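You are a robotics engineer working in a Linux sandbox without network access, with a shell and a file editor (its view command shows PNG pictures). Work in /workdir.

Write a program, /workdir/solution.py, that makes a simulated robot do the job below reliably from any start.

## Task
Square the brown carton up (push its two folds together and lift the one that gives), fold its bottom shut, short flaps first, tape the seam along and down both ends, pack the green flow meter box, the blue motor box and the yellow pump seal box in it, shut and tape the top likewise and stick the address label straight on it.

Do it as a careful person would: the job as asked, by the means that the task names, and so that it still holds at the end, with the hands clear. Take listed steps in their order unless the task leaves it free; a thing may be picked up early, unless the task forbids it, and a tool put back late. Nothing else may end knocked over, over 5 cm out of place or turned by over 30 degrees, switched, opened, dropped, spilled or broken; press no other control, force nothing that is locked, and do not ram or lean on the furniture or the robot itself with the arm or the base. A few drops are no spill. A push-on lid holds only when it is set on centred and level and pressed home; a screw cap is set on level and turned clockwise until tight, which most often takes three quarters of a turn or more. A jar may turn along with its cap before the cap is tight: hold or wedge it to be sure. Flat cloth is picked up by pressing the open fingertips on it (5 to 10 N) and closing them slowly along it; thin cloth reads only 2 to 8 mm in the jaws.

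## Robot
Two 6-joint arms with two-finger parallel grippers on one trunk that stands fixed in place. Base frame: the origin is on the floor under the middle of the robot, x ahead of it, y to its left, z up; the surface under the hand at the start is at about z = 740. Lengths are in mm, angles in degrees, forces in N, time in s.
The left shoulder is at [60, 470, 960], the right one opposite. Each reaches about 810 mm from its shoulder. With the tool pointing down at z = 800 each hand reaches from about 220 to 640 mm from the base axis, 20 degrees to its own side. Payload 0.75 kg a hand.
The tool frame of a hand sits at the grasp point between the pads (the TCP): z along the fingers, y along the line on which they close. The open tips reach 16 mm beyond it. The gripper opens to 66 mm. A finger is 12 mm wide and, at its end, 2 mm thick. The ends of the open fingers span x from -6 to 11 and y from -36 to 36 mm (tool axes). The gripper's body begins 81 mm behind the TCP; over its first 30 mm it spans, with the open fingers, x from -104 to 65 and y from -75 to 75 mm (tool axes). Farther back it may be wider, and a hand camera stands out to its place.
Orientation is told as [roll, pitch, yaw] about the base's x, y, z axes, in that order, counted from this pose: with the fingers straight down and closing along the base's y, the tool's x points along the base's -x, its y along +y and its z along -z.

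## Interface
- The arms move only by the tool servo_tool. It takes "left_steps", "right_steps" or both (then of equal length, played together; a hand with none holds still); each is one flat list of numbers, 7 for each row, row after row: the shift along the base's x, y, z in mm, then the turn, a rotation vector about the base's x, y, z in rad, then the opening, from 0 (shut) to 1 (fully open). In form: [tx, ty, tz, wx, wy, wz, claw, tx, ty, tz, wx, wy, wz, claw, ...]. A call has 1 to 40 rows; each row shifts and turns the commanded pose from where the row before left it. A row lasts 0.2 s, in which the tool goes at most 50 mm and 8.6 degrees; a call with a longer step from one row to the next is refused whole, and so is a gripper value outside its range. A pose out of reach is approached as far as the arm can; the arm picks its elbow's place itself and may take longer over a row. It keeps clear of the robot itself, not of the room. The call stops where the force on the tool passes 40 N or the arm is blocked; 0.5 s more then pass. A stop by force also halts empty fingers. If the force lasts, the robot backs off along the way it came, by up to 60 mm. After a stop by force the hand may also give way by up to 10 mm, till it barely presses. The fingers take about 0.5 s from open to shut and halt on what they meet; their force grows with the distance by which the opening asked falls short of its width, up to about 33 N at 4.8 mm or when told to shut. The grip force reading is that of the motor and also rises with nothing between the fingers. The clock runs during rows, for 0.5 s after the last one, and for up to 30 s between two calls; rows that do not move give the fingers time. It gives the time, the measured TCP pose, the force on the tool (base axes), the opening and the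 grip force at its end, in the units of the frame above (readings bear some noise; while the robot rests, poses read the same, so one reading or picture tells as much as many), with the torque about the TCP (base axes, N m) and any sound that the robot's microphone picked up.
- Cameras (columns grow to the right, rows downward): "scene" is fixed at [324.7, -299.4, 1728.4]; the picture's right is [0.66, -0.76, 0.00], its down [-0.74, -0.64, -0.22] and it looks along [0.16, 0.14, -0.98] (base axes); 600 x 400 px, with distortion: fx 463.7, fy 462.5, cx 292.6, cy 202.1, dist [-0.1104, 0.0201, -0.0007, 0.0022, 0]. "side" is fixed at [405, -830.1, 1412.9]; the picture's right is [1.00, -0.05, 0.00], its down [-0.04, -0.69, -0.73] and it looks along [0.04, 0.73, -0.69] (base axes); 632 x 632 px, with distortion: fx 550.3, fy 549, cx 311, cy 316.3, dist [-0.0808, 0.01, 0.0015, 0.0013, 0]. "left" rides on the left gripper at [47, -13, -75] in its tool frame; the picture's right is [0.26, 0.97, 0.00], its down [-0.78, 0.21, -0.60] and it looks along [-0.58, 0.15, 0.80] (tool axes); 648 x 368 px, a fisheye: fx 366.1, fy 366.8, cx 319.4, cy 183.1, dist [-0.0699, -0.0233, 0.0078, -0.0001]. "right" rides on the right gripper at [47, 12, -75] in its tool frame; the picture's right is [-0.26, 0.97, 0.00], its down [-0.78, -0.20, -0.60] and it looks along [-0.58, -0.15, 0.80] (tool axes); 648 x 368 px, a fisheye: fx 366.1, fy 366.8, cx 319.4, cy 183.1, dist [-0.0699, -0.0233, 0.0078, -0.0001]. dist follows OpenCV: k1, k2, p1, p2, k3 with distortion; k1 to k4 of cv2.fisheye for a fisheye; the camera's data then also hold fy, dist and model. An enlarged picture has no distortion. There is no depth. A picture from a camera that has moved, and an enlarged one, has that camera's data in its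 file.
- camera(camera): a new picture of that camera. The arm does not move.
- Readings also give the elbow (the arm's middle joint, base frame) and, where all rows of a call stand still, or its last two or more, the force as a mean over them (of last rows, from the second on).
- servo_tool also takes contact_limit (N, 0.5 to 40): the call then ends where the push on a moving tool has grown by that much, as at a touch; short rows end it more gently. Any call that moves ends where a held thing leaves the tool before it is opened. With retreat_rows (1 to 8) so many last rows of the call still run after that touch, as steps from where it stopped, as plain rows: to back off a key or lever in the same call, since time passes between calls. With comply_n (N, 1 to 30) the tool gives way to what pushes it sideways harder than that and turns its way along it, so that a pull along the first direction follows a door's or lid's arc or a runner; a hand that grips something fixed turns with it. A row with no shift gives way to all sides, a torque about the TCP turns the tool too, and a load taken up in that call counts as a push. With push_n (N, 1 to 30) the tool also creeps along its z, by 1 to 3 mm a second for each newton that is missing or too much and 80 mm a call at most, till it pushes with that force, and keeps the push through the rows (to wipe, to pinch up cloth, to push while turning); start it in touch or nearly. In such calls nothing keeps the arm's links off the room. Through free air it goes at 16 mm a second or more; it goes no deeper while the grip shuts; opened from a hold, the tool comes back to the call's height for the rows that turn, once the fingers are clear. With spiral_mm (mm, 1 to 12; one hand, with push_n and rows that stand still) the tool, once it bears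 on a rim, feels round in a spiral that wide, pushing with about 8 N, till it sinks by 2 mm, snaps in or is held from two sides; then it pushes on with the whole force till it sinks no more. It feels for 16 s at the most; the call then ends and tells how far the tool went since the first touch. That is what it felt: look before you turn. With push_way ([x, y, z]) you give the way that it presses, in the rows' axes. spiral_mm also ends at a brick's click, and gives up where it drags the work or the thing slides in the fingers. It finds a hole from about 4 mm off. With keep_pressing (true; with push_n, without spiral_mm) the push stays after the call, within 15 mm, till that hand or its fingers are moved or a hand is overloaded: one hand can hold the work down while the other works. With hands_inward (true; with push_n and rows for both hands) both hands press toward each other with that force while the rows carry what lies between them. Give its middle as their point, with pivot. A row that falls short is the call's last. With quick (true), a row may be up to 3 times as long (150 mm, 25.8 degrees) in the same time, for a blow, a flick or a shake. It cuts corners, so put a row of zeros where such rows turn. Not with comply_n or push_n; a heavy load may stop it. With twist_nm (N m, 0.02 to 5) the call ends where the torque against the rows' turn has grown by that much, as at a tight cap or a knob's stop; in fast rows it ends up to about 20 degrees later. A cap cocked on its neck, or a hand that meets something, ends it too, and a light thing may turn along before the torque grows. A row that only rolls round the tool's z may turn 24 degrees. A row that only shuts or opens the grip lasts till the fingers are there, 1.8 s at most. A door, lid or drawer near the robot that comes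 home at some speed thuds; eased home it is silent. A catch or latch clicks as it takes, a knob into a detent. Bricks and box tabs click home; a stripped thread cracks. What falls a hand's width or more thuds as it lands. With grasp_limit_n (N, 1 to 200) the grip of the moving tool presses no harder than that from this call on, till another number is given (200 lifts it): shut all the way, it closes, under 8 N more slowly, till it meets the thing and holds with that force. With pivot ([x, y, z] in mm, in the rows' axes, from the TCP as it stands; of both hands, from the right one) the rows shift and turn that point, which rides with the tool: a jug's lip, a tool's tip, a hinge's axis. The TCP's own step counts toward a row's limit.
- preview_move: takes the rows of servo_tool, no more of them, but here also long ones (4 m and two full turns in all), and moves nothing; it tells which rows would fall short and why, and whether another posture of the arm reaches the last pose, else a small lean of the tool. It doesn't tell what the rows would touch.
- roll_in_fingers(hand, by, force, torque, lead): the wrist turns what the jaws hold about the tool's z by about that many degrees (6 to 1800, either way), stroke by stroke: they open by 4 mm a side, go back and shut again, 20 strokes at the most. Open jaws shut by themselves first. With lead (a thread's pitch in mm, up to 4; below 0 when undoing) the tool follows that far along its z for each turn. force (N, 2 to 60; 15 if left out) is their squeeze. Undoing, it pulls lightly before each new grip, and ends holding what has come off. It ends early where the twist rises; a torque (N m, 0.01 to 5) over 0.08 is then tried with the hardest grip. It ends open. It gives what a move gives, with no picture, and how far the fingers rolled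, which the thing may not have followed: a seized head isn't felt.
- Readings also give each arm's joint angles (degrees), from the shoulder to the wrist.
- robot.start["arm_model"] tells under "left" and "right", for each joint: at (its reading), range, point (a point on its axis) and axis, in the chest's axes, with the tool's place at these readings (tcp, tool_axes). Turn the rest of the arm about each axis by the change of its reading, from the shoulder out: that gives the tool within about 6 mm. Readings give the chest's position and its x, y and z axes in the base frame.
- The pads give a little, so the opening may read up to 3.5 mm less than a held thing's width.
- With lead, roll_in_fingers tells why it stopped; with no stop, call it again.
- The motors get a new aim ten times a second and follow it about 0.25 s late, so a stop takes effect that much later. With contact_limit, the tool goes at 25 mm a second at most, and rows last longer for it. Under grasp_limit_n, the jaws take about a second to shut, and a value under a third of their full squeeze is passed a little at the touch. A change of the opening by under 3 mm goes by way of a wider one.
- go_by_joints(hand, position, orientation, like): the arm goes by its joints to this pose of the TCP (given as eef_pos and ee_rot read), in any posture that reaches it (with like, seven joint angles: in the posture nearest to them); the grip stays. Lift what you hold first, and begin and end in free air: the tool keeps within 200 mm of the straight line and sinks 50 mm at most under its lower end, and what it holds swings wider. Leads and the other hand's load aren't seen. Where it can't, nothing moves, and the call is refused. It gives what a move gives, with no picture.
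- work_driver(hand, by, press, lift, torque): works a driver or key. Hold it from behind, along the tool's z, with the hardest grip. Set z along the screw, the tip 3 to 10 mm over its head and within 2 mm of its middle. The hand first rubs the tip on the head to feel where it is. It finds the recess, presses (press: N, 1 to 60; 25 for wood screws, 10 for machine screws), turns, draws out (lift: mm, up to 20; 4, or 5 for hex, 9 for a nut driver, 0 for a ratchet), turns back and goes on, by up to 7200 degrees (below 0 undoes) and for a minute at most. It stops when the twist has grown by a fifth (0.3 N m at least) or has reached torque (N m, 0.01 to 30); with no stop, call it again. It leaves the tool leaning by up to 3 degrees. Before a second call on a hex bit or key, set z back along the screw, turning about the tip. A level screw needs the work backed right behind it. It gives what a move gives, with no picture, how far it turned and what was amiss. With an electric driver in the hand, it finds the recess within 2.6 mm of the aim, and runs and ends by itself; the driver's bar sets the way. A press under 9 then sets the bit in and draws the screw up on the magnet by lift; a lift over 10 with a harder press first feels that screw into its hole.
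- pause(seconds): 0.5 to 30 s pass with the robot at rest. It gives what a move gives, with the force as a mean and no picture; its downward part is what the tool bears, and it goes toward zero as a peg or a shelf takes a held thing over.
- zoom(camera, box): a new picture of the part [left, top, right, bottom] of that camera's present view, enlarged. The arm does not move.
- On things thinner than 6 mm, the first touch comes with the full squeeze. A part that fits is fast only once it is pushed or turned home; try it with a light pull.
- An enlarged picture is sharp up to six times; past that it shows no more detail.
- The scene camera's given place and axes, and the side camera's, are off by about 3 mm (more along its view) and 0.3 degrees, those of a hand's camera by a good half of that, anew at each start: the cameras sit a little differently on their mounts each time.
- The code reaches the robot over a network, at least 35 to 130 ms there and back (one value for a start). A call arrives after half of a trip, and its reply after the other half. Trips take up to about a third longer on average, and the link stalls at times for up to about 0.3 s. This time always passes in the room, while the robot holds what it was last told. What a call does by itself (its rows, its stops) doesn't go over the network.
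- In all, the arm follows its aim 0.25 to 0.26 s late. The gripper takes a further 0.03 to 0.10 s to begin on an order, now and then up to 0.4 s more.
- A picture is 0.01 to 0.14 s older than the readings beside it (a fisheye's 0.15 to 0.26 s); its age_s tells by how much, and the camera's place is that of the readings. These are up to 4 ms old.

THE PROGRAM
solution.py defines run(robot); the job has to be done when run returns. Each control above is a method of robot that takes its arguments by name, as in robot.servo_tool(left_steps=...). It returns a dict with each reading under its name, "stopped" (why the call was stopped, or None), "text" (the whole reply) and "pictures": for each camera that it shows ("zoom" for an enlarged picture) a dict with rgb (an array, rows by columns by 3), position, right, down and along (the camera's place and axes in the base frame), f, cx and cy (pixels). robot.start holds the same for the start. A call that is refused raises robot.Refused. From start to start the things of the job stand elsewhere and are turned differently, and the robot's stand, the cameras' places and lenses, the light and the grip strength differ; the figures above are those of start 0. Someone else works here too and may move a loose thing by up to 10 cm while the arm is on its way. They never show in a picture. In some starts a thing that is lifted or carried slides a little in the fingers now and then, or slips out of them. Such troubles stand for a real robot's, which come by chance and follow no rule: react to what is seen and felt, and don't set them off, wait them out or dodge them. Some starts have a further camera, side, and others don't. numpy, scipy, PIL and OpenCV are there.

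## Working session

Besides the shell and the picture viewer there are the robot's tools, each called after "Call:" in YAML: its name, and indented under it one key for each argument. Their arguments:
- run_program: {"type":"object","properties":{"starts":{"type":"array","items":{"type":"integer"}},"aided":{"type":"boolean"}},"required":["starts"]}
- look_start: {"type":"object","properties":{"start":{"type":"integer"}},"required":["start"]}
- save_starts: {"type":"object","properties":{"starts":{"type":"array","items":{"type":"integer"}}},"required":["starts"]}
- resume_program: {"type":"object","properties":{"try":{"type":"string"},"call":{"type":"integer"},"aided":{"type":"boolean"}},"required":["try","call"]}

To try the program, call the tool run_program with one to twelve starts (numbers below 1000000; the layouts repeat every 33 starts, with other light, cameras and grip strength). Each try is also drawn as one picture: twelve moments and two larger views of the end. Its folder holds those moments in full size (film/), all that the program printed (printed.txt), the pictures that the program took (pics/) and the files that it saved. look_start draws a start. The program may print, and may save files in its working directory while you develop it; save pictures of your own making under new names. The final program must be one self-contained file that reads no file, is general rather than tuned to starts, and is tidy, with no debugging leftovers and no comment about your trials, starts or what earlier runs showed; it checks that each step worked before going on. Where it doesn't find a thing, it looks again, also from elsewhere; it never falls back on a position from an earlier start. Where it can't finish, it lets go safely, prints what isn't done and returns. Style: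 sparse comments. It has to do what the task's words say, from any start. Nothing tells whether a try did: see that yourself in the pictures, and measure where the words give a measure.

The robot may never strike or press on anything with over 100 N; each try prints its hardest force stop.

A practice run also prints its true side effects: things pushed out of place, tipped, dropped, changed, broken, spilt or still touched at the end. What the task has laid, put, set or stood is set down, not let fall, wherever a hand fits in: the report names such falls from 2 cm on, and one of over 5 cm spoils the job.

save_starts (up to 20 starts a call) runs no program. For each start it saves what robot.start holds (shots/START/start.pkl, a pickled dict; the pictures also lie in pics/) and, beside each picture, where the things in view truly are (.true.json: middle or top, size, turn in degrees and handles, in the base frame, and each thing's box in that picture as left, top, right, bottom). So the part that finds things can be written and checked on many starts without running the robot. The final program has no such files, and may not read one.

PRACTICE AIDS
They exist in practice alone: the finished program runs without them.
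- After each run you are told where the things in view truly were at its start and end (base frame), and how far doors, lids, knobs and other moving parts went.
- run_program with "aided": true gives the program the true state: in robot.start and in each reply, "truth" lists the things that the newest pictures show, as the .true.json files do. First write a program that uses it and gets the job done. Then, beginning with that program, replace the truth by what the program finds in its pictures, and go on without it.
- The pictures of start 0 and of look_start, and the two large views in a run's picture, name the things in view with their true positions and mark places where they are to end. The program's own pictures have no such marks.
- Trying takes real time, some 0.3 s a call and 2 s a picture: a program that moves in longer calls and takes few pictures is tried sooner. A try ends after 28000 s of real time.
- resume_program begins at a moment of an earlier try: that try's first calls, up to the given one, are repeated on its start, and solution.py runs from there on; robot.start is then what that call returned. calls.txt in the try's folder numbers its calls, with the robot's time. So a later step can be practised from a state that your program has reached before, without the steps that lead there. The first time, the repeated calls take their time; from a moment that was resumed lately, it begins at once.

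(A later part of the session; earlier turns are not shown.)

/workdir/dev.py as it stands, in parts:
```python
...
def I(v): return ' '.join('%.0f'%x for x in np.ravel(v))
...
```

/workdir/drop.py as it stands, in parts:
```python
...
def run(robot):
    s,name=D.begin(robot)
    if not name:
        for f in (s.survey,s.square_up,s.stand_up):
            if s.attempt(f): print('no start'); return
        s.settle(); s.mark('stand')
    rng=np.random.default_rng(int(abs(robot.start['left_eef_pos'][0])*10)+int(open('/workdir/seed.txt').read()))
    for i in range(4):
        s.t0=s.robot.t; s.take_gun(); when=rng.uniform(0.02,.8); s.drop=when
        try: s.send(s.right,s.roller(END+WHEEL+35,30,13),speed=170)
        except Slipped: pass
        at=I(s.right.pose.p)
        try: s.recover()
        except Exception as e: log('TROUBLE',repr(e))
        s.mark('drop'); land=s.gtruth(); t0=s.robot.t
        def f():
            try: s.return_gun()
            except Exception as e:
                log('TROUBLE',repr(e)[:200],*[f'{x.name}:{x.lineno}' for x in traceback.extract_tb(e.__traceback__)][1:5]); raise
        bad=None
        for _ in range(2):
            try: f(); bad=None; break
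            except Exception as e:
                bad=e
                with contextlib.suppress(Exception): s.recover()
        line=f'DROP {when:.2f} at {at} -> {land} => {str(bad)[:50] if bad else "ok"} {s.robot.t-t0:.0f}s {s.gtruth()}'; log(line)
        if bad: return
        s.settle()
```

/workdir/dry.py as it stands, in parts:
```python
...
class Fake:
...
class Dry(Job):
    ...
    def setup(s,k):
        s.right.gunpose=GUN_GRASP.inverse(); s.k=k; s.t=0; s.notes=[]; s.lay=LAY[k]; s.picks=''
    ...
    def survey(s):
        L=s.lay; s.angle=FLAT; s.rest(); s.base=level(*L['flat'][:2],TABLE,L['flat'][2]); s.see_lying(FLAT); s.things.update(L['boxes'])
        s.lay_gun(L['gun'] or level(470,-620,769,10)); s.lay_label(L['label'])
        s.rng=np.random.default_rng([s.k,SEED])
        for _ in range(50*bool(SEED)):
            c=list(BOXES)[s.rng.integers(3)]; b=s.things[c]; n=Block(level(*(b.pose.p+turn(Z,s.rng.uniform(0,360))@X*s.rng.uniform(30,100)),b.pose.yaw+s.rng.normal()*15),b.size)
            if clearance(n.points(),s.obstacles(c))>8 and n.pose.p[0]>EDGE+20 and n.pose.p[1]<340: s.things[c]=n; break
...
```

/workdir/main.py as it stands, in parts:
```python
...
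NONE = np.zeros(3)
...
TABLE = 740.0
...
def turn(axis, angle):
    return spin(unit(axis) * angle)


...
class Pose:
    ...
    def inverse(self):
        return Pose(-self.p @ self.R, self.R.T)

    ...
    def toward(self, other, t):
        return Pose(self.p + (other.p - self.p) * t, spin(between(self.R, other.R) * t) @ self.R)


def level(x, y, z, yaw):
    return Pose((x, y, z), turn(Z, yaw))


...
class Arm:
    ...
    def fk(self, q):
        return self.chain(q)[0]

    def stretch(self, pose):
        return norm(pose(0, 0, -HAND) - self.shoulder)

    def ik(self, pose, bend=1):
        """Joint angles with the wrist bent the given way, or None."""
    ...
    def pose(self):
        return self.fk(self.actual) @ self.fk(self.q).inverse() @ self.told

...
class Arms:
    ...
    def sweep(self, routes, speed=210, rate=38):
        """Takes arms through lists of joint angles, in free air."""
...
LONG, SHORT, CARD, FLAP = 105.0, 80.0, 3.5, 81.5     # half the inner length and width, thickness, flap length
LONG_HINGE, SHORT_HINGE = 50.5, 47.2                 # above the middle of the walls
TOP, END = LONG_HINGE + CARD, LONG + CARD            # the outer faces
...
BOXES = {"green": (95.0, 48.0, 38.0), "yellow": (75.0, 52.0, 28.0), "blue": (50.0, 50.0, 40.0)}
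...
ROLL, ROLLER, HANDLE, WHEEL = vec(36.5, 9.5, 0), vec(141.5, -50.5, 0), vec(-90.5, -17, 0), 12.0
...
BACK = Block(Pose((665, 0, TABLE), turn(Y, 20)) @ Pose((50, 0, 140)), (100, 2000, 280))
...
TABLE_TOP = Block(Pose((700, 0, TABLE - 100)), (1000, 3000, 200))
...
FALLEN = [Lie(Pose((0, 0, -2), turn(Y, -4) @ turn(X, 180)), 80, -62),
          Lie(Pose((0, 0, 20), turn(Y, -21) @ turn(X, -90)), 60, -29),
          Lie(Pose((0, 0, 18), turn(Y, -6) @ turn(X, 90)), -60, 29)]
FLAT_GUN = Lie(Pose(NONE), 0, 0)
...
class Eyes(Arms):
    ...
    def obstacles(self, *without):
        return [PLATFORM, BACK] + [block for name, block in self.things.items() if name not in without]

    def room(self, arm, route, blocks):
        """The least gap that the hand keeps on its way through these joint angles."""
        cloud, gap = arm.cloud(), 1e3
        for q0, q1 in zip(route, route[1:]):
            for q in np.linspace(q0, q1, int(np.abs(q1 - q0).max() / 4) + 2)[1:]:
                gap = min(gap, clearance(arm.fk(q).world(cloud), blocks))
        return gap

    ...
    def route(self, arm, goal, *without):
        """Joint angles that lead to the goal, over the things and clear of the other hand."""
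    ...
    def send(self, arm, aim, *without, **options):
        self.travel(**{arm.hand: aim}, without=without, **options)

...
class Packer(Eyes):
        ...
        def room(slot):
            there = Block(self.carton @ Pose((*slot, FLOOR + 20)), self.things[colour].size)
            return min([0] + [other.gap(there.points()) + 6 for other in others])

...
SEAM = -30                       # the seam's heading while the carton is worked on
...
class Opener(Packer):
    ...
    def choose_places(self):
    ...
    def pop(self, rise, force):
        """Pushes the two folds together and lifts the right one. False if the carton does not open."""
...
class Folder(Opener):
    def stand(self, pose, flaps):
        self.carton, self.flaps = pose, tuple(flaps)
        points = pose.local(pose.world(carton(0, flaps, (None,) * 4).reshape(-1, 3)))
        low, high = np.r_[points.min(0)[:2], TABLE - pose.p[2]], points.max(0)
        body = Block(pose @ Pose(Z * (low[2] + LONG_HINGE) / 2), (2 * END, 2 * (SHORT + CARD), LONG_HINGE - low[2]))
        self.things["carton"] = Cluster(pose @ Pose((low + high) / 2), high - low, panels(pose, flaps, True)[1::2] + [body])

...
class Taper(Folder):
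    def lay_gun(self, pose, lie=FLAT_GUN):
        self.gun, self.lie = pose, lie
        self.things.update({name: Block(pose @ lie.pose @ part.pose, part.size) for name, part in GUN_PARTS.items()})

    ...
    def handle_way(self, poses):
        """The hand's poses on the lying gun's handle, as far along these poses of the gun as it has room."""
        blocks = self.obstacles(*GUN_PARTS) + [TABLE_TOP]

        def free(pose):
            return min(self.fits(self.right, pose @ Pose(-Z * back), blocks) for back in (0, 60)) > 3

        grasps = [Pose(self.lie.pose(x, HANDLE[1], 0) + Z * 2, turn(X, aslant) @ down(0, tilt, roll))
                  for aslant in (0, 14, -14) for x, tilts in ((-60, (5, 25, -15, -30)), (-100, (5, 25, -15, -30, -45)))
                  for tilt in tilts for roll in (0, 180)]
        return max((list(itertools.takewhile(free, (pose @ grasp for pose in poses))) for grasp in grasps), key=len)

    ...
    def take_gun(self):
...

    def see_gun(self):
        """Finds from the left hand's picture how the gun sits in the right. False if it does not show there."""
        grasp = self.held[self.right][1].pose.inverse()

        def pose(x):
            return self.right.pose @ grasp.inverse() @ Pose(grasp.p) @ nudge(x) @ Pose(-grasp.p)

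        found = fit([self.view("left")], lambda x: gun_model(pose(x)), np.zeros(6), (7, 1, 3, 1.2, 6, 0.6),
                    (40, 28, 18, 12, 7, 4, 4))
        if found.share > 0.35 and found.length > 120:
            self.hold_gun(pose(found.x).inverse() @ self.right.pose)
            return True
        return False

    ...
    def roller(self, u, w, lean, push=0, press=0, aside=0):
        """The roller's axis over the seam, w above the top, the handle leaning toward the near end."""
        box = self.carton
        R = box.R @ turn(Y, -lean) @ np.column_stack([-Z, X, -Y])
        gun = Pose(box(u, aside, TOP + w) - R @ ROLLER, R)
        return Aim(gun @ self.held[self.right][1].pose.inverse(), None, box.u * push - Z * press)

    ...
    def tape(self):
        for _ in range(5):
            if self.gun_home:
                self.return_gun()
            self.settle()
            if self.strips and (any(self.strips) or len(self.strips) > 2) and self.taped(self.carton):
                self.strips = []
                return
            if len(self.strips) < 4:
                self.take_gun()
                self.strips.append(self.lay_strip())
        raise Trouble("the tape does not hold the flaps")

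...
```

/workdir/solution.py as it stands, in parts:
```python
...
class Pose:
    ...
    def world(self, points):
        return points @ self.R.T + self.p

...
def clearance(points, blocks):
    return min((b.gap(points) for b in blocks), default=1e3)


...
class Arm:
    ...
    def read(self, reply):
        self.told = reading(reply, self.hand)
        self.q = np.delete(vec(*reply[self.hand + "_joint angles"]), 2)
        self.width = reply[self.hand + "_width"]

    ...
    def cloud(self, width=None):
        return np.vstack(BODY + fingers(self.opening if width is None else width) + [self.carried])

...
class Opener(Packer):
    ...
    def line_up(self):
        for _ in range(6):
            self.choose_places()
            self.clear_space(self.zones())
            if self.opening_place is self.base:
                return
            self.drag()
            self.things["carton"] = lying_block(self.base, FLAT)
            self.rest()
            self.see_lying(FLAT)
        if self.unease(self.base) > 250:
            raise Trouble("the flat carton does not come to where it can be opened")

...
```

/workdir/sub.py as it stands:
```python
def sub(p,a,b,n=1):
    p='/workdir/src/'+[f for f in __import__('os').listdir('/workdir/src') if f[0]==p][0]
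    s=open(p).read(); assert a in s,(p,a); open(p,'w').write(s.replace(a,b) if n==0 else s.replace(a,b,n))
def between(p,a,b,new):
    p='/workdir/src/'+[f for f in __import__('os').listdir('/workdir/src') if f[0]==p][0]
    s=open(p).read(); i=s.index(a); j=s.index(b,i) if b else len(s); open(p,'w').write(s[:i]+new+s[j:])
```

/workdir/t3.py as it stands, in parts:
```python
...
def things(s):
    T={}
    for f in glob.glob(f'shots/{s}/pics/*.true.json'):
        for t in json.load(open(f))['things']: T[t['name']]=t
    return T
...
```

```bash
cd /workdir; cat > e7.py <<'E'
from sub import *
sub('i','''    def see_gun(self):''','''    def swing_gun(self):
        """Turns the lifted gun toward the seam's heading with its nose low over the table, where there is room."""
        arm, grasp = self.right, self.held[self.right][1].pose.inverse()
        start, end = arm.goal @ grasp.inverse() + Z * 25, level(485, -440, TABLE + 144, SEAM - 90)
        way = [arm.ik(start.toward(end, t) @ Pose(NONE, turn(Y, dip)) @ grasp)
               for t, dip in ((0.1, 28), (0.3, 35), (0.55, 35), (0.8, 35), (1, 35))]
        if all(q is not None for q in way) and self.room(arm, [arm.joints] + way, self.obstacles() + [TABLE_TOP]) > 12:
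            self.sweep({arm: way}, speed=170)

    def see_gun(self):''')
sub('i','''                self.take_gun()
                self.strips''','''                self.take_gun()
                self.swing_gun()
                self.strips''')
sub('i','for aslant in (0, 14, -14) for','for aslant in (0, 14, -14, 28, -28) for')
E
./py e7.py; ./mk; cat > t72.py <<'E'
from dry import *
for k in range(33):
    s=Dry(Fake(k)); s.setup(k); s.survey(); s.choose_places(); s.stand(s.work+Z*(LONG_HINGE+FLAP),(52,86,52,86)); a=s.right
    for c in BOXES: s.things.pop(c)
    s.take_gun(); G=s.held[a][1].pose; t=s.t; q0=a.joints; s.swing_gun(); t1=s.t-t; q1=a.joints
    R=[q1]+s.route(a,a.ik(s.roller(END+WHEEL+35,30,13).pose)); P=np.array([(a.fk(q)@G).p for x,y in zip(R,R[1:]) for q in np.linspace(x,y,8)])
    s.send(a,s.roller(END+WHEEL+35,30,13),speed=170)
    print(k,I(q0),'|',I(q1),'%.1f %.1f'%(t1,s.t-t),len(R)-1,I(P.max(0)),s.notes[-1:] if s.notes else '')
s=Dry(Fake(0)); s.setup(0); s.survey(); s.choose_places(); s.stand(s.work+Z*(LONG_HINGE+FLAP),(52,86,52,86))
for x,y,yaw,lie in ((642,-550,126,FALLEN[1]),(644,-483,91,FALLEN[1]),(653,-414,104,FLAT_GUN),(610,-377,114,FALLEN[1])):
    s.lay_gun(level(x,y,769,yaw),lie); print(x,y,len(s.handle_way([s.gun.toward(level(455,-470,769,0),t) for t in np.linspace(0,1,7)])))
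E
./py t72.py
```

```text
0 -45 27 108 60 57 57 | -45 27 108 60 57 57 0.0 6.6 1 565 -206 1105 
1 -45 8 142 89 38 44 | -45 8 142 89 38 44 0.0 8.6 2 580 -201 1237 
2 -41 10 138 85 40 46 | -41 10 138 85 40 46 0.0 8.4 2 580 -201 1237 
3 -35 8 141 102 31 43 | -35 8 141 102 31 43 0.0 8.8 2 577 -201 1237 
4 -40 17 126 88 33 55 | -40 17 126 88 33 55 0.0 8.4 2 541 -216 1105 
5 -51 8 142 87 40 44 | -51 8 142 87 40 44 0.0 7.8 2 551 -206 1105 
6 -29 14 132 100 28 50 | -29 14 132 100 28 50 0.0 9.2 3 573 -201 1237 
7 7 4 148 -156 20 -15 | 14 27 84 -12 81 -43 6.0 9.0 1 552 -206 1105 
8 -31 10 138 136 19 30 | -31 10 138 136 19 30 0.0 8.4 2 556 -206 1105 
9 -30 12 135 135 17 32 | -30 12 135 135 17 32 0.0 8.4 2 551 -206 1105 
10 -29 4 149 126 25 31 | -29 4 149 126 25 31 0.0 9.2 2 584 -198 1296 
11 -19 5 146 155 19 16 | -19 5 146 155 19 16 0.0 9.2 2 595 -191 1237 
12 -14 7 143 111 28 40 | -14 7 143 111 28 40 0.0 8.6 2 571 -198 1296 
13 -23 13 134 101 29 48 | -23 13 134 101 29 48 0.0 9.2 3 564 -201 1237 
14 -20 8 142 153 18 18 | -20 8 142 153 18 18 0.0 9.6 3 564 -211 1236 
15 -33 10 138 92 35 46 | -33 10 138 92 35 46 0.0 8.6 2 593 -198 1296 
16 -33 10 138 99 32 45 | -33 10 138 99 32 45 0.0 8.6 2 578 -201 1237 
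17 -31 13 133 105 26 48 | -31 13 133 105 26 48 0.0 9.4 3 576 -201 1237 
18 -45 8 141 86 40 44 | -45 8 141 86 40 44 0.0 8.4 2 579 -201 1237 
19 -41 13 133 95 32 50 | -41 13 133 95 32 50 0.0 8.8 2 585 -201 1237 
20 -9 12 135 146 16 25 | -9 12 135 146 16 25 0.0 9.2 3 574 -201 1237 ["take_gun:1900 {'r-back': -13}"]
21 -50 16 127 80 40 54 | -50 16 127 80 40 54 0.0 7.8 2 560 -206 1105 
22 -41 14 131 89 35 52 | -41 14 131 89 35 52 0.0 8.6 2 583 -201 1237 
23 -25 9 140 108 28 42 | -25 9 140 108 28 42 0.0 8.8 2 588 -198 1296 
24 -41 14 131 89 35 52 | -41 14 131 89 35 52 0.0 8.6 2 593 -201 1237 
25 -21 2 150 142 23 23 | -21 2 150 142 23 23 0.0 9.0 2 570 -200 1237 
26 -49 16 127 80 40 54 | -49 16 127 80 40 54 0.0 7.8 2 560 -206 1105 
27 -21 11 137 114 24 42 | -21 11 137 114 24 42 0.0 9.2 3 565 -201 1237 
28 -41 14 131 89 35 52 | -41 14 131 89 35 52 0.0 8.6 2 593 -201 1237 
29 -43 12 135 89 36 49 | -43 12 135 89 36 49 0.0 8.6 2 588 -201 1237 
30 -43 19 123 83 35 58 | -43 19 123 83 35 58 0.0 8.0 2 559 -206 1105 
31 -33 14 132 83 39 50 | -33 14 132 83 39 50 0.0 8.2 2 580 -201 1237 
32 -30 13 132 99 29 50 | -30 13 132 99 29 50 0.0 9.2 3 572 -201 1237 
642 -550 0
644 -483 0
653 -414 0
610 -377 7
```

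```bash
cd /workdir; cat > t73.py <<'E'
from dry import *
for k in (0,1,9,11,20,7):
    s=Dry(Fake(k)); s.setup(k); s.survey(); s.choose_places(); s.stand(s.work+Z*(LONG_HINGE+FLAP),(52,86,52,86)); a=s.right
    for c in BOXES: s.things.pop(c)
    s.take_gun(); G=s.held[a][1].pose; grasp=G.inverse()
    start,end=a.goal@G+Z*25,level(470,-450,TABLE+144,SEAM-90)
    P=[start.toward(end,t)@Pose(NONE,turn(Y,dip))@grasp+Z*up for t,dip,up in ((0.05,25,0),(0.2,38,8),(0.4,40,10),(0.6,40,10),(0.8,40,10),(1,40,10))]
    goal=s.roller(END+WHEEL+35,30,13).pose
    P+=[P[-1].toward(goal,t)+Z*up for t,up in((.33,20),(.66,20),(1,0))]
    q0=a.joints; print(k,I(q0))
    for p in P:
        q=a.ik(p)
        if q is None: print('   none',I(p.p),a.stretch(p)); continue
        print('   ',I(p.p),'|',I(q),'|',*['%.0f'%s.room(a,[q0,q],[b]) for b in (TABLE_TOP,BACK,s.things['carton'])]); q0=q
E
./py t73.py
```

```text
0 -45 27 108 60 57 57
    456 -650 896 | -33 15 105 25 52 102 | 40 51 267
    447 -611 913 | -22 10 106 4 55 149 | 25 54 278
    439 -556 916 | -11 7 110 -4 55 -164 | -6 65 194
    442 -501 916 | -0 8 109 -10 60 -119 | 26 93 143
    454 -452 916 | 8 13 101 -11 68 -79 | 29 127 77
    472 -412 916 | 12 20 91 -8 76 -46 | 31 150 62
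    491 -339 1010 | 17 14 82 1 78 -45 | 49 166 77
    510 -265 1084 | 21 12 73 8 73 -42 | 107 149 32
    530 -189 1140 | 27 13 67 13 61 -40 | 161 129 29
1 -45 8 142 89 38 44
    383 -603 896 | -30 -3 130 22 36 128 | 34 107 229
   none 390 -570 913 345.4010353173872
    401 -525 916 | -6 0 119 -7 55 -142 | -22 116 166
    420 -481 916 | 3 5 113 -11 60 -105 | 27 148 121
    444 -443 916 | 9 12 103 -11 68 -73 | 29 157 70
    472 -412 916 | 12 20 91 -8 76 -46 | 31 165 59
    491 -339 1010 | 17 14 82 1 78 -45 | 49 166 77
    510 -265 1084 | 21 12 73 8 73 -42 | 107 149 32
    530 -189 1140 | 27 13 67 13 61 -40 | 161 129 29
9 -30 12 135 135 17 32
   none 451 -631 896 367.8740213381
    451 -594 913 | -16 10 107 -5 54 -159 | -45 26 150
    451 -544 916 | -7 10 106 -8 59 -128 | 26 92 179
    455 -496 916 | 1 12 103 -11 64 -97 | 27 117 118
    463 -451 916 | 7 16 98 -10 70 -70 | 29 135 77
    472 -412 916 | 12 20 91 -8 76 -46 | 31 157 76
    486 -339 1010 | 17 13 83 1 77 -45 | 49 167 81
    501 -265 1084 | 22 10 76 8 72 -42 | 115 158 36
    515 -189 1140 | 28 10 71 13 60 -39 | 157 143 29
11 -19 5 146 155 19 16
   none 425 -557 896 323.67688438760376
    429 -532 913 | -7 4 115 -6 53 -154 | -44 55 39
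    434 -497 916 | -0 6 111 -9 58 -123 | 26 107 153
    444 -464 916 | 6 10 106 -11 64 -94 | 27 130 89
    457 -435 916 | 10 15 99 -10 70 -69 | 29 144 61
    472 -412 916 | 12 20 91 -8 76 -46 | 31 161 58
    491 -339 1010 | 17 14 82 1 78 -45 | 49 166 77
    510 -265 1084 | 21 12 73 8 73 -42 | 107 149 32
    530 -189 1140 | 27 13 67 13 61 -40 | 161 129 29
20 -9 12 135 146 16 25
   none 487 -500 896 372.69524641407605
    479 -483 913 | 0 12 104 -5 55 -156 | -42 2 12
    470 -460 916 | 5 12 103 -8 61 -125 | 26 52 117
    467 -439 916 | 9 14 100 -10 65 -96 | 27 94 66
    468 -422 916 | 11 17 96 -10 71 -70 | 29 120 51
    472 -412 916 | 12 20 91 -8 76 -46 | 31 149 51
    491 -339 1010 | 17 14 82 1 78 -45 | 49 166 77
    510 -265 1084 | 21 12 73 8 73 -42 | 107 149 32
    530 -189 1140 | 27 13 67 13 61 -40 | 161 129 29
7 7 4 148 -156 20 -15
    429 -451 896 | 6 -1 127 -12 33 -155 | 41 63 127
    432 -441 913 | 8 4 114 -8 54 -141 | 26 80 112
    435 -429 916 | 10 7 110 -9 60 -115 | 26 101 99
    444 -419 916 | 13 11 104 -11 65 -89 | 27 128 52
    457 -413 916 | 13 16 98 -10 71 -67 | 29 142 44
    472 -412 916 | 12 20 91 -8 76 -46 | 31 160 43
    491 -339 1010 | 17 14 82 1 78 -45 | 49 166 77
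    510 -265 1084 | 21 12 73 8 73 -42 | 107 149 32
    530 -189 1140 | 27 13 67 13 61 -40 | 161 129 29
```

```bash
cd /workdir; cat > e7.py <<'E'
from sub import *
between('i','''        start, end = arm.goal @ grasp.inverse() + Z * 25''','''        if all(q is not None for q in way) and self.room''','''        start = arm.goal @ grasp.inverse()
        swing = (SEAM - 90 - start.yaw) % 360 - 360 * (arm.joints[3] + arm.joints[5] < 0)
        x, y, _ = start.p
        way = [arm.ik(level(x + (470 - x) * t, y + (-450 - y) * t, TABLE + 124 + 0.8 * dip, start.yaw + swing * t)
                      @ Pose(NONE, turn(Y, dip)) @ grasp)
               for t, dip in ((0.1, 14), (0.22, 28), (0.4, 38), (0.6, 38), (0.8, 38), (1, 38))]
''')
E
./py e7.py; ./mk; sed -i 's/^for x,y,yaw,lie.*/for x,y,yaw,lie in ():/' t72.py; ./py t72.py | cut -c1-120
```

```text
0 -45 27 108 60 57 57 | 13 22 89 -10 78 -45 7.2 10.2 1 551 -206 1105 
1 -45 8 142 89 38 44 | 13 21 89 -10 78 -45 7.8 10.8 1 551 -206 1105 
2 -41 10 138 85 40 46 | 13 21 90 -10 78 -45 7.4 10.4 1 551 -206 1105 
3 -35 8 141 102 31 43 | 13 21 90 -10 78 -45 8.0 11.0 1 551 -206 1105 
4 -40 17 126 88 33 55 | 13 21 89 -10 78 -45 8.0 11.0 1 537 -216 1105 
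5 -51 8 142 87 40 44 | 13 21 90 -10 78 -45 8.0 11.0 1 551 -206 1105 
6 -29 14 132 100 28 50 | 13 21 89 -10 78 -45 8.0 11.0 1 551 -206 1105 
7 7 4 148 -156 20 -15 | 13 21 89 -10 78 -45 5.6 8.6 1 551 -206 1105 
8 -31 10 138 136 19 30 | 13 22 89 -10 78 -45 8.4 11.4 1 551 -206 1105 
9 -30 12 135 135 17 32 | 13 21 89 -10 78 -45 8.4 11.4 1 538 -206 1105 
10 -29 4 149 126 25 31 | 13 21 90 -10 78 -45 8.2 11.2 1 551 -206 1105 
11 -19 5 146 155 19 16 | 13 21 90 -10 78 -45 8.4 11.4 1 551 -206 1105 
12 -14 7 143 111 28 40 | 13 21 90 -10 78 -45 7.4 10.4 1 551 -206 1105 
13 -23 13 134 101 29 48 | 13 22 89 -10 78 -45 7.4 10.4 1 551 -206 1105 
14 -20 8 142 153 18 18 | 13 21 90 -10 78 -45 8.4 11.4 1 537 -216 1105 
15 -33 10 138 92 35 46 | 13 21 90 -10 78 -45 7.4 10.4 1 551 -206 1105 
16 -33 10 138 99 32 45 | 13 22 89 -10 78 -45 8.0 11.0 1 551 -206 1105 
17 -31 13 133 105 26 48 | 13 22 89 -10 78 -45 8.0 11.0 1 551 -206 1105 
18 -45 8 141 86 40 44 | 13 21 90 -10 78 -45 7.4 10.4 1 551 -206 1105 
19 -41 13 133 95 32 50 | 13 22 89 -10 78 -45 8.0 11.0 1 538 -206 1105 
20 -9 12 135 146 16 25 | -9 12 135 146 16 25 0.0 9.2 3 574 -201 1237 ["take_gun:1900 {'r-back': -13}"]
21 -50 16 127 80 40 54 | 13 21 90 -10 78 -45 8.0 11.0 1 551 -206 1105 
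22 -41 14 131 89 35 52 | 13 22 89 -10 78 -45 8.0 11.0 1 538 -206 1105 
23 -25 9 140 108 28 42 | 13 21 89 -10 78 -45 7.8 10.8 1 551 -206 1105 
24 -41 14 131 89 35 52 | 13 22 89 -10 78 -45 8.0 11.0 1 551 -206 1105 
25 -21 2 150 142 23 23 | 13 21 90 -10 78 -45 8.4 11.4 1 551 -206 1105 
26 -49 16 127 80 40 54 | 13 21 89 -10 78 -45 8.0 11.0 1 551 -206 1105 
27 -21 11 137 114 24 42 | 13 21 90 -10 78 -45 8.0 11.0 1 551 -206 1105 
28 -41 14 131 89 35 52 | 13 21 90 -10 78 -45 8.0 11.0 1 551 -206 1105 
29 -43 12 135 89 36 49 | 13 21 89 -10 78 -45 8.0 11.0 1 551 -206 1105 
30 -43 19 123 83 35 58 | 13 21 90 -10 78 -45 8.0 11.0 1 551 -206 1105 
31 -33 14 132 83 39 50 | 13 21 90 -10 78 -45 7.4 10.4 1 551 -206 1105 
32 -30 13 132 99 29 50 | 13 22 89 -10 78 -45 8.0 11.0 1 551 -206 1105 
```

```bash
cd /workdir; cat > e8.py <<'E'
from sub import *
sub('i','''        if all(q is not None for q in way) and self.room(arm, [arm.joints] + way, self.obstacles() + [TABLE_TOP]) > 12:
''','''        blocks = self.obstacles() + [TABLE_TOP]
        need = min(12, clearance(arm.goal.world(arm.cloud()), blocks) - 6)
        if all(q is not None for q in way) and self.room(arm, [arm.joints] + way, blocks) > need:
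''')
E
./py e8.py; ./mk; ./py t72.py | grep -E '^(20|7) ' | cut -c1-120
python3 - <<'E'
s=open('/workdir/drop.py').read()
s=s.replace("""s.drop=when
        try: s.send(s.right,s.roller(END+WHEEL+35,30,13),speed=170)""","""s.drop=when
        try: s.swing_gun(); s.send(s.right,s.roller(END+WHEEL+35,30,13),speed=170)""").replace("range(4)","range(6)").replace("uniform(0.02,.8)","uniform(0.05,1)")
open('/workdir/drop.py','w').write(s)
E
cp drop.py solution.py
```

```text
7 7 4 148 -156 20 -15 | 13 21 89 -10 78 -45 5.6 8.6 1 551 -206 1105 
20 -9 12 135 146 16 25 | -9 12 135 146 16 25 0.0 9.2 3 574 -201 1237 ["take_gun:1900 {'r-back': -13}"]
```

Call:
run_program:
  starts: [0,3,5,9,11,20]
  aided: true

```text
start 0: the program ran to its end; ended at 561 s after 393 calls; force stops 0; side effects: none; picture: runs/093_start0/film.png
truly, at the start (base frame, mm): brown carton middle [444.0, -203.0, 742.0], turned -72.0 degrees; green flow meter box middle [384.0, -13.0, 759.0], turned 19.0 degrees; brown carton inside top [402.0, -216.0, 823.0], turned -72.0 degrees; blue motor box middle [574.0, -26.0, 760.0], turned -4.0 degrees; yellow pump seal box middle [324.0, 103.0, 754.0], turned 104.0 degrees; address label middle [533.0, 118.0, 815.0], turned -97.0 degrees; label feeder middle [566.0, 113.0, 777.0], turned -97.0 degrees; brown carton left bottom flap middle [353.0, -205.0, 748.0], turned to 0.0 degrees (shut 90.0, open 0.0); brown carton front bottom flap middle [357.0, -230.0, 742.0], turned to 0.0 degrees (shut 90.0, open 0.0); brown carton left wall middle [437.0, -179.0, 748.0], turned to 2.0 degrees (shut 90.0, open 0.0); brown carton left top flap middle [520.0, -152.0, 748.0], turned to 0.0 degrees (shut 90.0, open 0.0); brown carton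 back bottom flap middle [406.0, -383.0, 751.0], turned to 0.0 degrees (shut 90.0, open 0.0); brown carton front top flap middle [531.0, -175.0, 742.0], turned to 0.0 degrees (shut 90.0, open 0.0); brown carton back wall middle [493.0, -355.0, 751.0], turned to 178.0 degrees (shut 90.0, open 0.0); brown carton right bottom flap middle [417.0, -405.0, 745.0], turned to -0.0 degrees (shut 90.0, open 0.0); brown carton right wall middle [500.0, -379.0, 745.0], turned to 2.0 degrees (shut 90.0, open 0.0)
truly, at the end (base frame, mm): brown carton middle [446.0, -59.0, 871.0], turned 149.0 degrees; green flow meter box middle [428.0, 165.0, 759.0], turned 60.0 degrees; brown carton inside top [404.0, -129.0, 916.0], turned 149.0 degrees; blue motor box middle [315.0, 98.0, 760.0], turned -25.0 degrees; yellow pump seal box middle [324.0, 280.0, 754.0], turned 71.0 degrees; address label middle [533.0, 118.0, 815.0], turned -97.0 degrees; red tape gun middle [484.0, -603.0, 769.0], turned 35.0 degrees; brown carton back bottom flap middle [358.0, -197.0, 963.0], turned to 0.3 degrees (shut 90.0, open 0.0); torn diaphragm middle [370.0, 860.0, 748.0], turned -90.0 degrees; brown carton back wall middle [358.0, -197.0, 871.0], turned to 91.3 degrees (shut 90.0, open 0.0)
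truly, parts that move: brown carton left bottom flap turns from 90 (shut) to 0 (open) degrees: 0 at the start, 0 to 0 on the way, 0 at the end; brown carton front bottom flap turns from 90 (shut) to 0 (open) degrees: 0 at the start, 0 to 1.7 on the way, 1.2 at the end; brown carton left wall turns from 90 (shut) to 0 (open) degrees: 2 at the start, 2 to 135 on the way, 88.7 at the end; brown carton left top flap turns from 90 (shut) to 0 (open) degrees: 0 at the start, 0 to 0 on the way, 0 at the end; brown carton back bottom flap turns from 90 (shut) to 0 (open) degrees: 0 at the start, -3.3 to 0.3 on the way, 0.3 at the end; brown carton front top flap turns from 90 (shut) to 0 (open) degrees: 0 at the start, 0 to 0.6 on the way, 0.6 at the end; brown carton back wall turns from 90 (shut) to 0 (open) degrees: 178 at the start, 45 to 178 on the way, 91.3 at the end; brown carton right bottom flap turns from 90 (shut) to 0 (open) degrees: -0 at the start, -0 to -0 on the way, -0 at the end

start 3: the program ran to its end; ended at 403 s after 277 calls; force stops 0; side effects: pk gun is still touched; picture: runs/093_start3/film.png
truly, at the start (base frame, mm): brown carton middle [455.0, -151.0, 742.0], turned -90.0 degrees; green flow meter box middle [321.0, 191.0, 759.0], turned 165.0 degrees; brown carton inside top [410.0, -151.0, 823.0], turned -90.0 degrees; blue motor box middle [414.0, 177.0, 760.0], turned 81.0 degrees; yellow pump seal box middle [555.0, 5.0, 754.0], turned -178.0 degrees; address label middle [518.0, 160.0, 815.0], turned -90.0 degrees; brown carton back wall middle [455.0, -311.0, 751.0], turned to 178.0 degrees (shut 90.0, open 0.0); brown carton back top flap middle [546.0, -311.0, 751.0], turned to 0.0 degrees (shut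 90.0, open 0.0); brown carton back bottom flap middle [363.0, -311.0, 751.0], turned to 0.0 degrees (shut 90.0, open 0.0); brown carton right bottom flap middle [367.0, -336.0, 745.0], turned to -0.0 degrees (shut 90.0, open 0.0); brown carton left wall middle [455.0, -126.0, 748.0], turned to 2.0 degrees (shut 90.0, open 0.0); brown carton front top flap middle [546.0, -151.0, 742.0], turned to 0.0 degrees (shut 90.0, open 0.0); brown carton front bottom flap middle [363.0, -151.0, 742.0], turned to 0.0 degrees (shut 90.0, open 0.0); brown carton left top flap middle [542.0, -126.0, 748.0], turned to 0.0 degrees (shut 90.0, open 0.0); brown carton left bottom flap middle [367.0, -126.0, 748.0], turned to 0.0 degrees (shut 90.0, open 0.0); label feeder middle [551.0, 160.0, 777.0], turned -90.0 degrees
truly, at the end (base frame, mm): brown carton middle [458.0, -18.0, 871.0], turned 168.0 degrees; green flow meter box middle [321.0, 191.0, 759.0], turned 165.0 degrees; brown carton inside top [441.0, -98.0, 916.0], turned 168.0 degrees; blue motor box middle [414.0, 177.0, 760.0], turned 81.0 degrees; yellow pump seal box middle [440.0, 277.0, 754.0], turned 62.0 degrees; address label middle [518.0, 160.0, 815.0], turned -90.0 degrees; red tape gun middle [286.0, -593.0, 985.0], turned 156.0 degrees; brown carton back bottom flap middle [407.0, -173.0, 963.0], turned to 0.2 degrees (shut 90.0, open 0.0)
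truly, parts that move: brown carton back wall turns from 90 (shut) to 0 (open) degrees: 178 at the start, 45 to 178 on the way, 96.6 at the end; brown carton back top flap turns from 90 (shut) to 0 (open) degrees: 0 at the start, 0 to 0 on the way, 0 at the end; brown carton back bottom flap turns from 90 (shut) to 0 (open) degrees: 0 at the start, -2.8 to 0.2 on the way, 0.2 at the end; brown carton right bottom flap turns from 90 (shut) to 0 (open) degrees: -0 at the start, -0 to -0 on the way, 0 at the end; brown carton left wall turns from 90 (shut) to 0 (open) degrees: 2 at the start, 2 to 135 on the way, 83.4 at the end; brown carton front top flap turns from 90 (shut) to 0 (open) degrees: 0 at the start, 0 to 0.5 on the way, 0.5 at the end; brown carton front bottom flap turns from 90 (shut) to 0 (open) degrees: 0 at the start, 0 to 1.2 on the way, 1.1 at the end; brown carton left top flap turns from 90 (shut) to 0 (open) degrees: 0 at the start, 0 to 0 on the way, 0 at the end

start 5: the program crashed; ended at 557 s after 361 calls; force stops 0; side effects: none; picture: runs/093_start5/film.png
truly, at the start (base frame, mm): brown carton middle [380.0, -180.0, 742.0], turned -90.0 degrees; green flow meter box middle [337.0, 102.0, 759.0], turned -162.0 degrees; brown carton inside top [335.0, -180.0, 823.0], turned -90.0 degrees; blue motor box middle [365.0, 189.0, 760.0], turned -115.0 degrees; yellow pump seal box middle [535.0, -29.0, 754.0], turned -147.0 degrees; address label middle [468.0, 110.0, 815.0], turned -90.0 degrees; brown carton back wall middle [380.0, -340.0, 751.0], turned to 178.0 degrees (shut 90.0, open 0.0); brown carton back top flap middle [471.0, -340.0, 751.0], turned to 0.0 degrees (shut 90.0, open 0.0); brown carton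 back bottom flap middle [289.0, -340.0, 751.0], turned to 0.0 degrees (shut 90.0, open 0.0); label feeder middle [501.0, 110.0, 777.0], turned -90.0 degrees; brown carton left wall middle [380.0, -155.0, 748.0], turned to 2.0 degrees (shut 90.0, open 0.0); brown carton front top flap middle [471.0, -180.0, 742.0], turned to 0.0 degrees (shut 90.0, open 0.0); brown carton left top flap middle [467.0, -155.0, 748.0], turned to 0.0 degrees (shut 90.0, open 0.0); brown carton front bottom flap middle [289.0, -180.0, 742.0], turned to 0.0 degrees (shut 90.0, open 0.0); brown carton left bottom flap middle [293.0, -155.0, 748.0], turned to 0.0 degrees (shut 90.0, open 0.0); red tape gun middle [399.0, -616.0, 769.0], turned 10.0 degrees
truly, at the end (base frame, mm): brown carton middle [446.0, -56.0, 871.0], turned 150.0 degrees; green flow meter box middle [337.0, 102.0, 759.0], turned -162.0 degrees; brown carton inside top [405.0, -126.0, 916.0], turned 150.0 degrees; blue motor box middle [365.0, 189.0, 760.0], turned -115.0 degrees; yellow pump seal box middle [439.0, 262.0, 754.0], turned 62.0 degrees; address label middle [468.0, 110.0, 815.0], turned -90.0 degrees; red tape gun middle [385.0, -614.0, 769.0], turned 9.0 degrees; brown carton back wall middle [360.0, -195.0, 871.0], turned to 91.5 degrees (shut 90.0, open 0.0); brown carton back top flap middle [360.0, -195.0, 780.0], turned to -0.3 degrees (shut 90.0, open 0.0)
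truly, parts that move: brown carton back wall turns from 90 (shut) to 0 (open) degrees: 178 at the start, 45 to 178 on the way, 91.5 at the end; brown carton back top flap turns from 90 (shut) to 0 (open) degrees: 0 at the start, -0.3 to 0 on the way, -0.3 at the end; brown carton back bottom flap turns from 90 (shut) to 0 (open) degrees: 0 at the start, -2.8 to 0.6 on the way, 0.6 at the end; brown carton left wall turns from 90 (shut) to 0 (open) degrees: 2 at the start, 2 to 135 on the way, 88.5 at the end; brown carton front top flap turns from 90 (shut) to 0 (open) degrees: 0 at the start, 0 to 0.5 on the way, 0.5 at the end; brown carton left top flap turns from 90 (shut) to 0 (open) degrees: 0 at the start, 0 to 0 on the way, 0 at the end; brown carton front bottom flap turns from 90 (shut) to 0 (open) degrees: 0 at the start, 0 to 1.2 on the way, 1.2 at the end; brown carton left bottom flap turns from 90 (shut) to 0 (open) degrees: 0 at the start, 0 to 0.2 on the way, 0.2 at the end
Traceback (most recent call last):
  File "solution.py", line 26, in run
    s.t0=s.robot.t; s.take_gun(); when=rng.uniform(0.05,1); s.drop=when
                    ~~~~~~~~~~^^
  File "/workdir/main.py", line 1904, in take_gun
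    raise Trouble("the right hand does not get hold of the tape gun")
main.Trouble: the right hand does not get hold of the tape gun

start 9: the program ran to its end; ended at 533 s after 372 calls; force stops 0; side effects: none; picture: runs/093_start9/film.png
truly, at the start (base frame, mm): brown carton middle [480.0, -195.0, 742.0], turned -57.0 degrees; green flow meter box middle [349.0, 56.0, 759.0], turned -45.0 degrees; brown carton inside top [443.0, -219.0, 823.0], turned -57.0 degrees; blue motor box middle [308.0, -64.0, 760.0], turned 152.0 degrees; yellow pump seal box middle [331.0, 191.0, 754.0], turned 12.0 degrees; address label middle [537.0, 99.0, 815.0], turned -66.0 degrees; brown carton left bottom flap middle [393.0, -222.0, 748.0], turned to 0.0 degrees (shut 90.0, open 0.0); brown carton front bottom flap middle [404.0, -245.0, 742.0], turned to 0.0 degrees (shut 90.0, open 0.0); brown carton left wall middle [466.0, -174.0, 748.0], turned to 2.0 degrees (shut 90.0, open 0.0); brown carton left top flap middle [540.0, -126.0, 748.0], turned to 0.0 degrees (shut 90.0, open 0.0); brown carton back bottom flap middle [491.0, -379.0, 751.0], turned to 0.0 degrees (shut 90.0, open 0.0); brown carton front top flap middle [557.0, -145.0, 742.0], turned to 0.0 degrees (shut 90.0, open 0.0); brown carton back wall middle [567.0, -329.0, 751.0], turned to 178.0 degrees (shut 90.0, open 0.0); brown carton right bottom flap middle [508.0, -398.0, 745.0], turned to -0.0 degrees (shut 90.0, open 0.0); label feeder middle [567.0, 113.0, 777.0], turned -66.0 degrees; brown carton back top flap middle [644.0, -279.0, 751.0], turned to 0.0 degrees (shut 90.0, open 0.0)
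truly, at the end (base frame, mm): brown carton middle [423.0, -57.0, 871.0], turned 149.0 degrees; green flow meter box middle [415.0, 133.0, 759.0], turned 59.0 degrees; brown carton inside top [381.0, -127.0, 916.0], turned 149.0 degrees; blue motor box middle [472.0, 225.0, 760.0], turned -121.0 degrees; yellow pump seal box middle [331.0, 191.0, 754.0], turned 12.0 degrees; address label middle [537.0, 99.0, 815.0], turned -66.0 degrees; red tape gun middle [480.0, -623.0, 769.0], turned -11.0 degrees; torn diaphragm middle [370.0, 860.0, 748.0], turned -90.0 degrees; brown carton back bottom flap middle [337.0, -196.0, 963.0], turned to 0.2 degrees (shut 90.0, open 0.0); brown carton back wall middle [337.0, -196.0, 871.0], turned to 91.3 degrees (shut 90.0, open 0.0)
truly, parts that move: brown carton left bottom flap turns from 90 (shut) to 0 (open) degrees: 0 at the start, 0 to 0 on the way, 0 at the end; brown carton front bottom flap turns from 90 (shut) to 0 (open) degrees: 0 at the start, 0 to 1.2 on the way, 1.1 at the end; brown carton left wall turns from 90 (shut) to 0 (open) degrees: 2 at the start, 2 to 135 on the way, 88.7 at the end; brown carton left top flap turns from 90 (shut) to 0 (open) degrees: 0 at the start, 0 to 0 on the way, 0 at the end; brown carton back bottom flap turns from 90 (shut) to 0 (open) degrees: 0 at the start, -3 to 0.2 on the way, 0.2 at the end; brown carton front top flap turns from 90 (shut) to 0 (open) degrees: 0 at the start, 0 to 0.1 on the way, 0.1 at the end; brown carton back wall turns from 90 (shut) to 0 (open) degrees: 178 at the start, 45 to 178 on the way, 91.3 at the end; brown carton right bottom flap turns from 90 (shut) to 0 (open) degrees: -0 at the start, -0 to -0 on the way, 0 at the end

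start 11: the program ran to its end; ended at 382 s after 256 calls; force stops 0; side effects: pk gun is still touched; picture: runs/093_start11/film.png
truly, at the start (base frame, mm): brown carton middle [390.0, -139.0, 742.0], turned -92.0 degrees; green flow meter box middle [351.0, 129.0, 759.0], turned -3.0 degrees; brown carton inside top [346.0, -138.0, 823.0], turned -92.0 degrees; blue motor box middle [428.0, 18.0, 760.0], turned 27.0 degrees; yellow pump seal box middle [437.0, 229.0, 754.0], turned 64.0 degrees; address label middle [561.0, 178.0, 815.0], turned -115.0 degrees; brown carton left bottom flap middle [304.0, -112.0, 748.0], turned to 0.0 degrees (shut 90.0, open 0.0); brown carton front bottom flap middle [299.0, -137.0, 742.0], turned to 0.0 degrees (shut 90.0, open 0.0); brown carton left wall middle [391.0, -114.0, 748.0], turned to 2.0 degrees (shut 90.0, open 0.0); brown carton back bottom flap middle [295.0, -296.0, 751.0], turned to 0.0 degrees (shut 90.0, open 0.0); brown carton back wall middle [386.0, -299.0, 751.0], turned to 178.0 degrees (shut 90.0, open 0.0); brown carton left top flap middle [478.0, -116.0, 748.0], turned to 0.0 degrees (shut 90.0, open 0.0); brown carton front top flap middle [482.0, -142.0, 742.0], turned to 0.0 degrees (shut 90.0, open 0.0); label feeder middle [591.0, 165.0, 777.0], turned -115.0 degrees; brown carton back top flap middle [477.0, -301.0, 751.0], turned to 0.0 degrees (shut 90.0, open 0.0)
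truly, at the end (base frame, mm): brown carton middle [440.0, -50.0, 871.0], turned 150.0 degrees; green flow meter box middle [328.0, 159.0, 759.0], turned 46.0 degrees; brown carton inside top [398.0, -121.0, 916.0], turned 150.0 degrees; blue motor box middle [490.0, 63.0, 760.0], turned 51.0 degrees; yellow pump seal box middle [437.0, 229.0, 754.0], turned 64.0 degrees; address label middle [561.0, 178.0, 815.0], turned -115.0 degrees; red tape gun middle [360.0, -589.0, 933.0], turned -26.0 degrees; brown carton back bottom flap middle [354.0, -189.0, 963.0], turned to 0.7 degrees (shut 90.0, open 0.0); brown carton back wall middle [354.0, -190.0, 871.0], turned to 91.3 degrees (shut 90.0, open 0.0); torn diaphragm middle [370.0, 910.0, 748.0], turned -90.0 degrees
truly, parts that move: brown carton left bottom flap turns from 90 (shut) to 0 (open) degrees: 0 at the start, 0 to 0 on the way, 0 at the end; brown carton front bottom flap turns from 90 (shut) to 0 (open) degrees: 0 at the start, 0 to 1.2 on the way, 1.1 at the end; brown carton left wall turns from 90 (shut) to 0 (open) degrees: 2 at the start, 2 to 135 on the way, 88.7 at the end; brown carton back bottom flap turns from 90 (shut) to 0 (open) degrees: 0 at the start, -2.5 to 0.7 on the way, 0.7 at the end; brown carton back wall turns from 90 (shut) to 0 (open) degrees: 178 at the start, 45 to 178 on the way, 91.3 at the end; brown carton left top flap turns from 90 (shut) to 0 (open) degrees: 0 at the start, 0 to 0 on the way, 0 at the end; brown carton front top flap turns from 90 (shut) to 0 (open) degrees: 0 at the start, 0 to 0.5 on the way, 0.5 at the end; brown carton back top flap turns from 90 (shut) to 0 (open) degrees: 0 at the start, 0 to 0 on the way, 0 at the end

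start 20: the program ran to its end; ended at 237 s after 160 calls; force stops 0; side effects: none; picture: runs/093_start20/film.png
truly, at the start (base frame, mm): brown carton middle [442.0, -60.0, 742.0], turned -100.0 degrees; green flow meter box middle [382.0, 138.0, 759.0], turned 157.0 degrees; brown carton inside top [398.0, -53.0, 823.0], turned -100.0 degrees; blue motor box middle [358.0, 354.0, 760.0], turned -173.0 degrees; yellow pump seal box middle [541.0, 172.0, 754.0], turned 107.0 degrees; address label middle [666.0, 225.0, 815.0], turned -96.0 degrees; brown carton left bottom flap middle [360.0, -20.0, 748.0], turned to 0.0 degrees (shut 90.0, open 0.0); brown carton front bottom flap middle [352.0, -44.0, 742.0], turned to 0.0 degrees (shut 90.0, open 0.0); brown carton left wall middle [446.0, -36.0, 748.0], turned to 2.0 degrees (shut 90.0, open 0.0); brown carton back bottom flap middle [324.0, -202.0, 751.0], turned to 0.0 degrees (shut 90.0, open 0.0); brown carton back wall middle [413.0, -218.0, 751.0], turned to 178.0 degrees (shut 90.0, open 0.0); brown carton right bottom flap middle [323.0, -227.0, 745.0], turned to -0.0 degrees (shut 90.0, open 0.0); brown carton left top flap middle [532.0, -51.0, 748.0], turned to 0.0 degrees (shut 90.0, open 0.0); brown carton right wall middle [409.0, -243.0, 745.0], turned to 2.0 degrees (shut 90.0, open 0.0); brown carton front top flap middle [532.0, -77.0, 742.0], turned to 0.0 degrees (shut 90.0, open 0.0); brown carton back top flap middle [503.0, -234.0, 751.0], turned to 0.0 degrees (shut 90.0, open 0.0)
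truly, at the end (base frame, mm): brown carton middle [421.0, -36.0, 871.0], turned 152.0 degrees; green flow meter box middle [333.0, 153.0, 759.0], turned 46.0 degrees; brown carton inside top [383.0, -108.0, 916.0], turned 152.0 degrees; blue motor box middle [358.0, 354.0, 760.0], turned -173.0 degrees; yellow pump seal box middle [541.0, 172.0, 754.0], turned 107.0 degrees; address label middle [666.0, 225.0, 815.0], turned -96.0 degrees; brown carton back bottom flap middle [342.0, -179.0, 963.0], turned to 0.6 degrees (shut 90.0, open 0.0); brown carton back wall middle [342.0, -179.0, 871.0], turned to 91.3 degrees (shut 90.0, open 0.0)
truly, parts that move: brown carton left bottom flap turns from 90 (shut) to 0 (open) degrees: 0 at the start, 0 to 0 on the way, 0 at the end; brown carton front bottom flap turns from 90 (shut) to 0 (open) degrees: 0 at the start, 0 to 1.9 on the way, 1.2 at the end; brown carton left wall turns from 90 (shut) to 0 (open) degrees: 2 at the start, 2 to 135 on the way, 88.7 at the end; brown carton back bottom flap turns from 90 (shut) to 0 (open) degrees: 0 at the start, -2.8 to 0.6 on the way, 0.6 at the end; brown carton back wall turns from 90 (shut) to 0 (open) degrees: 178 at the start, 45 to 178 on the way, 91.3 at the end; brown carton right bottom flap turns from 90 (shut) to 0 (open) degrees: -0 at the start, -0 to -0 on the way, 0 at the end; brown carton left top flap turns from 90 (shut) to 0 (open) degrees: 0 at the start, 0 to 0 on the way, 0 at the end; brown carton right wall turns from 90 (shut) to 0 (open) degrees: 2 at the start, 2 to 135 on the way, 88.7 at the end
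```

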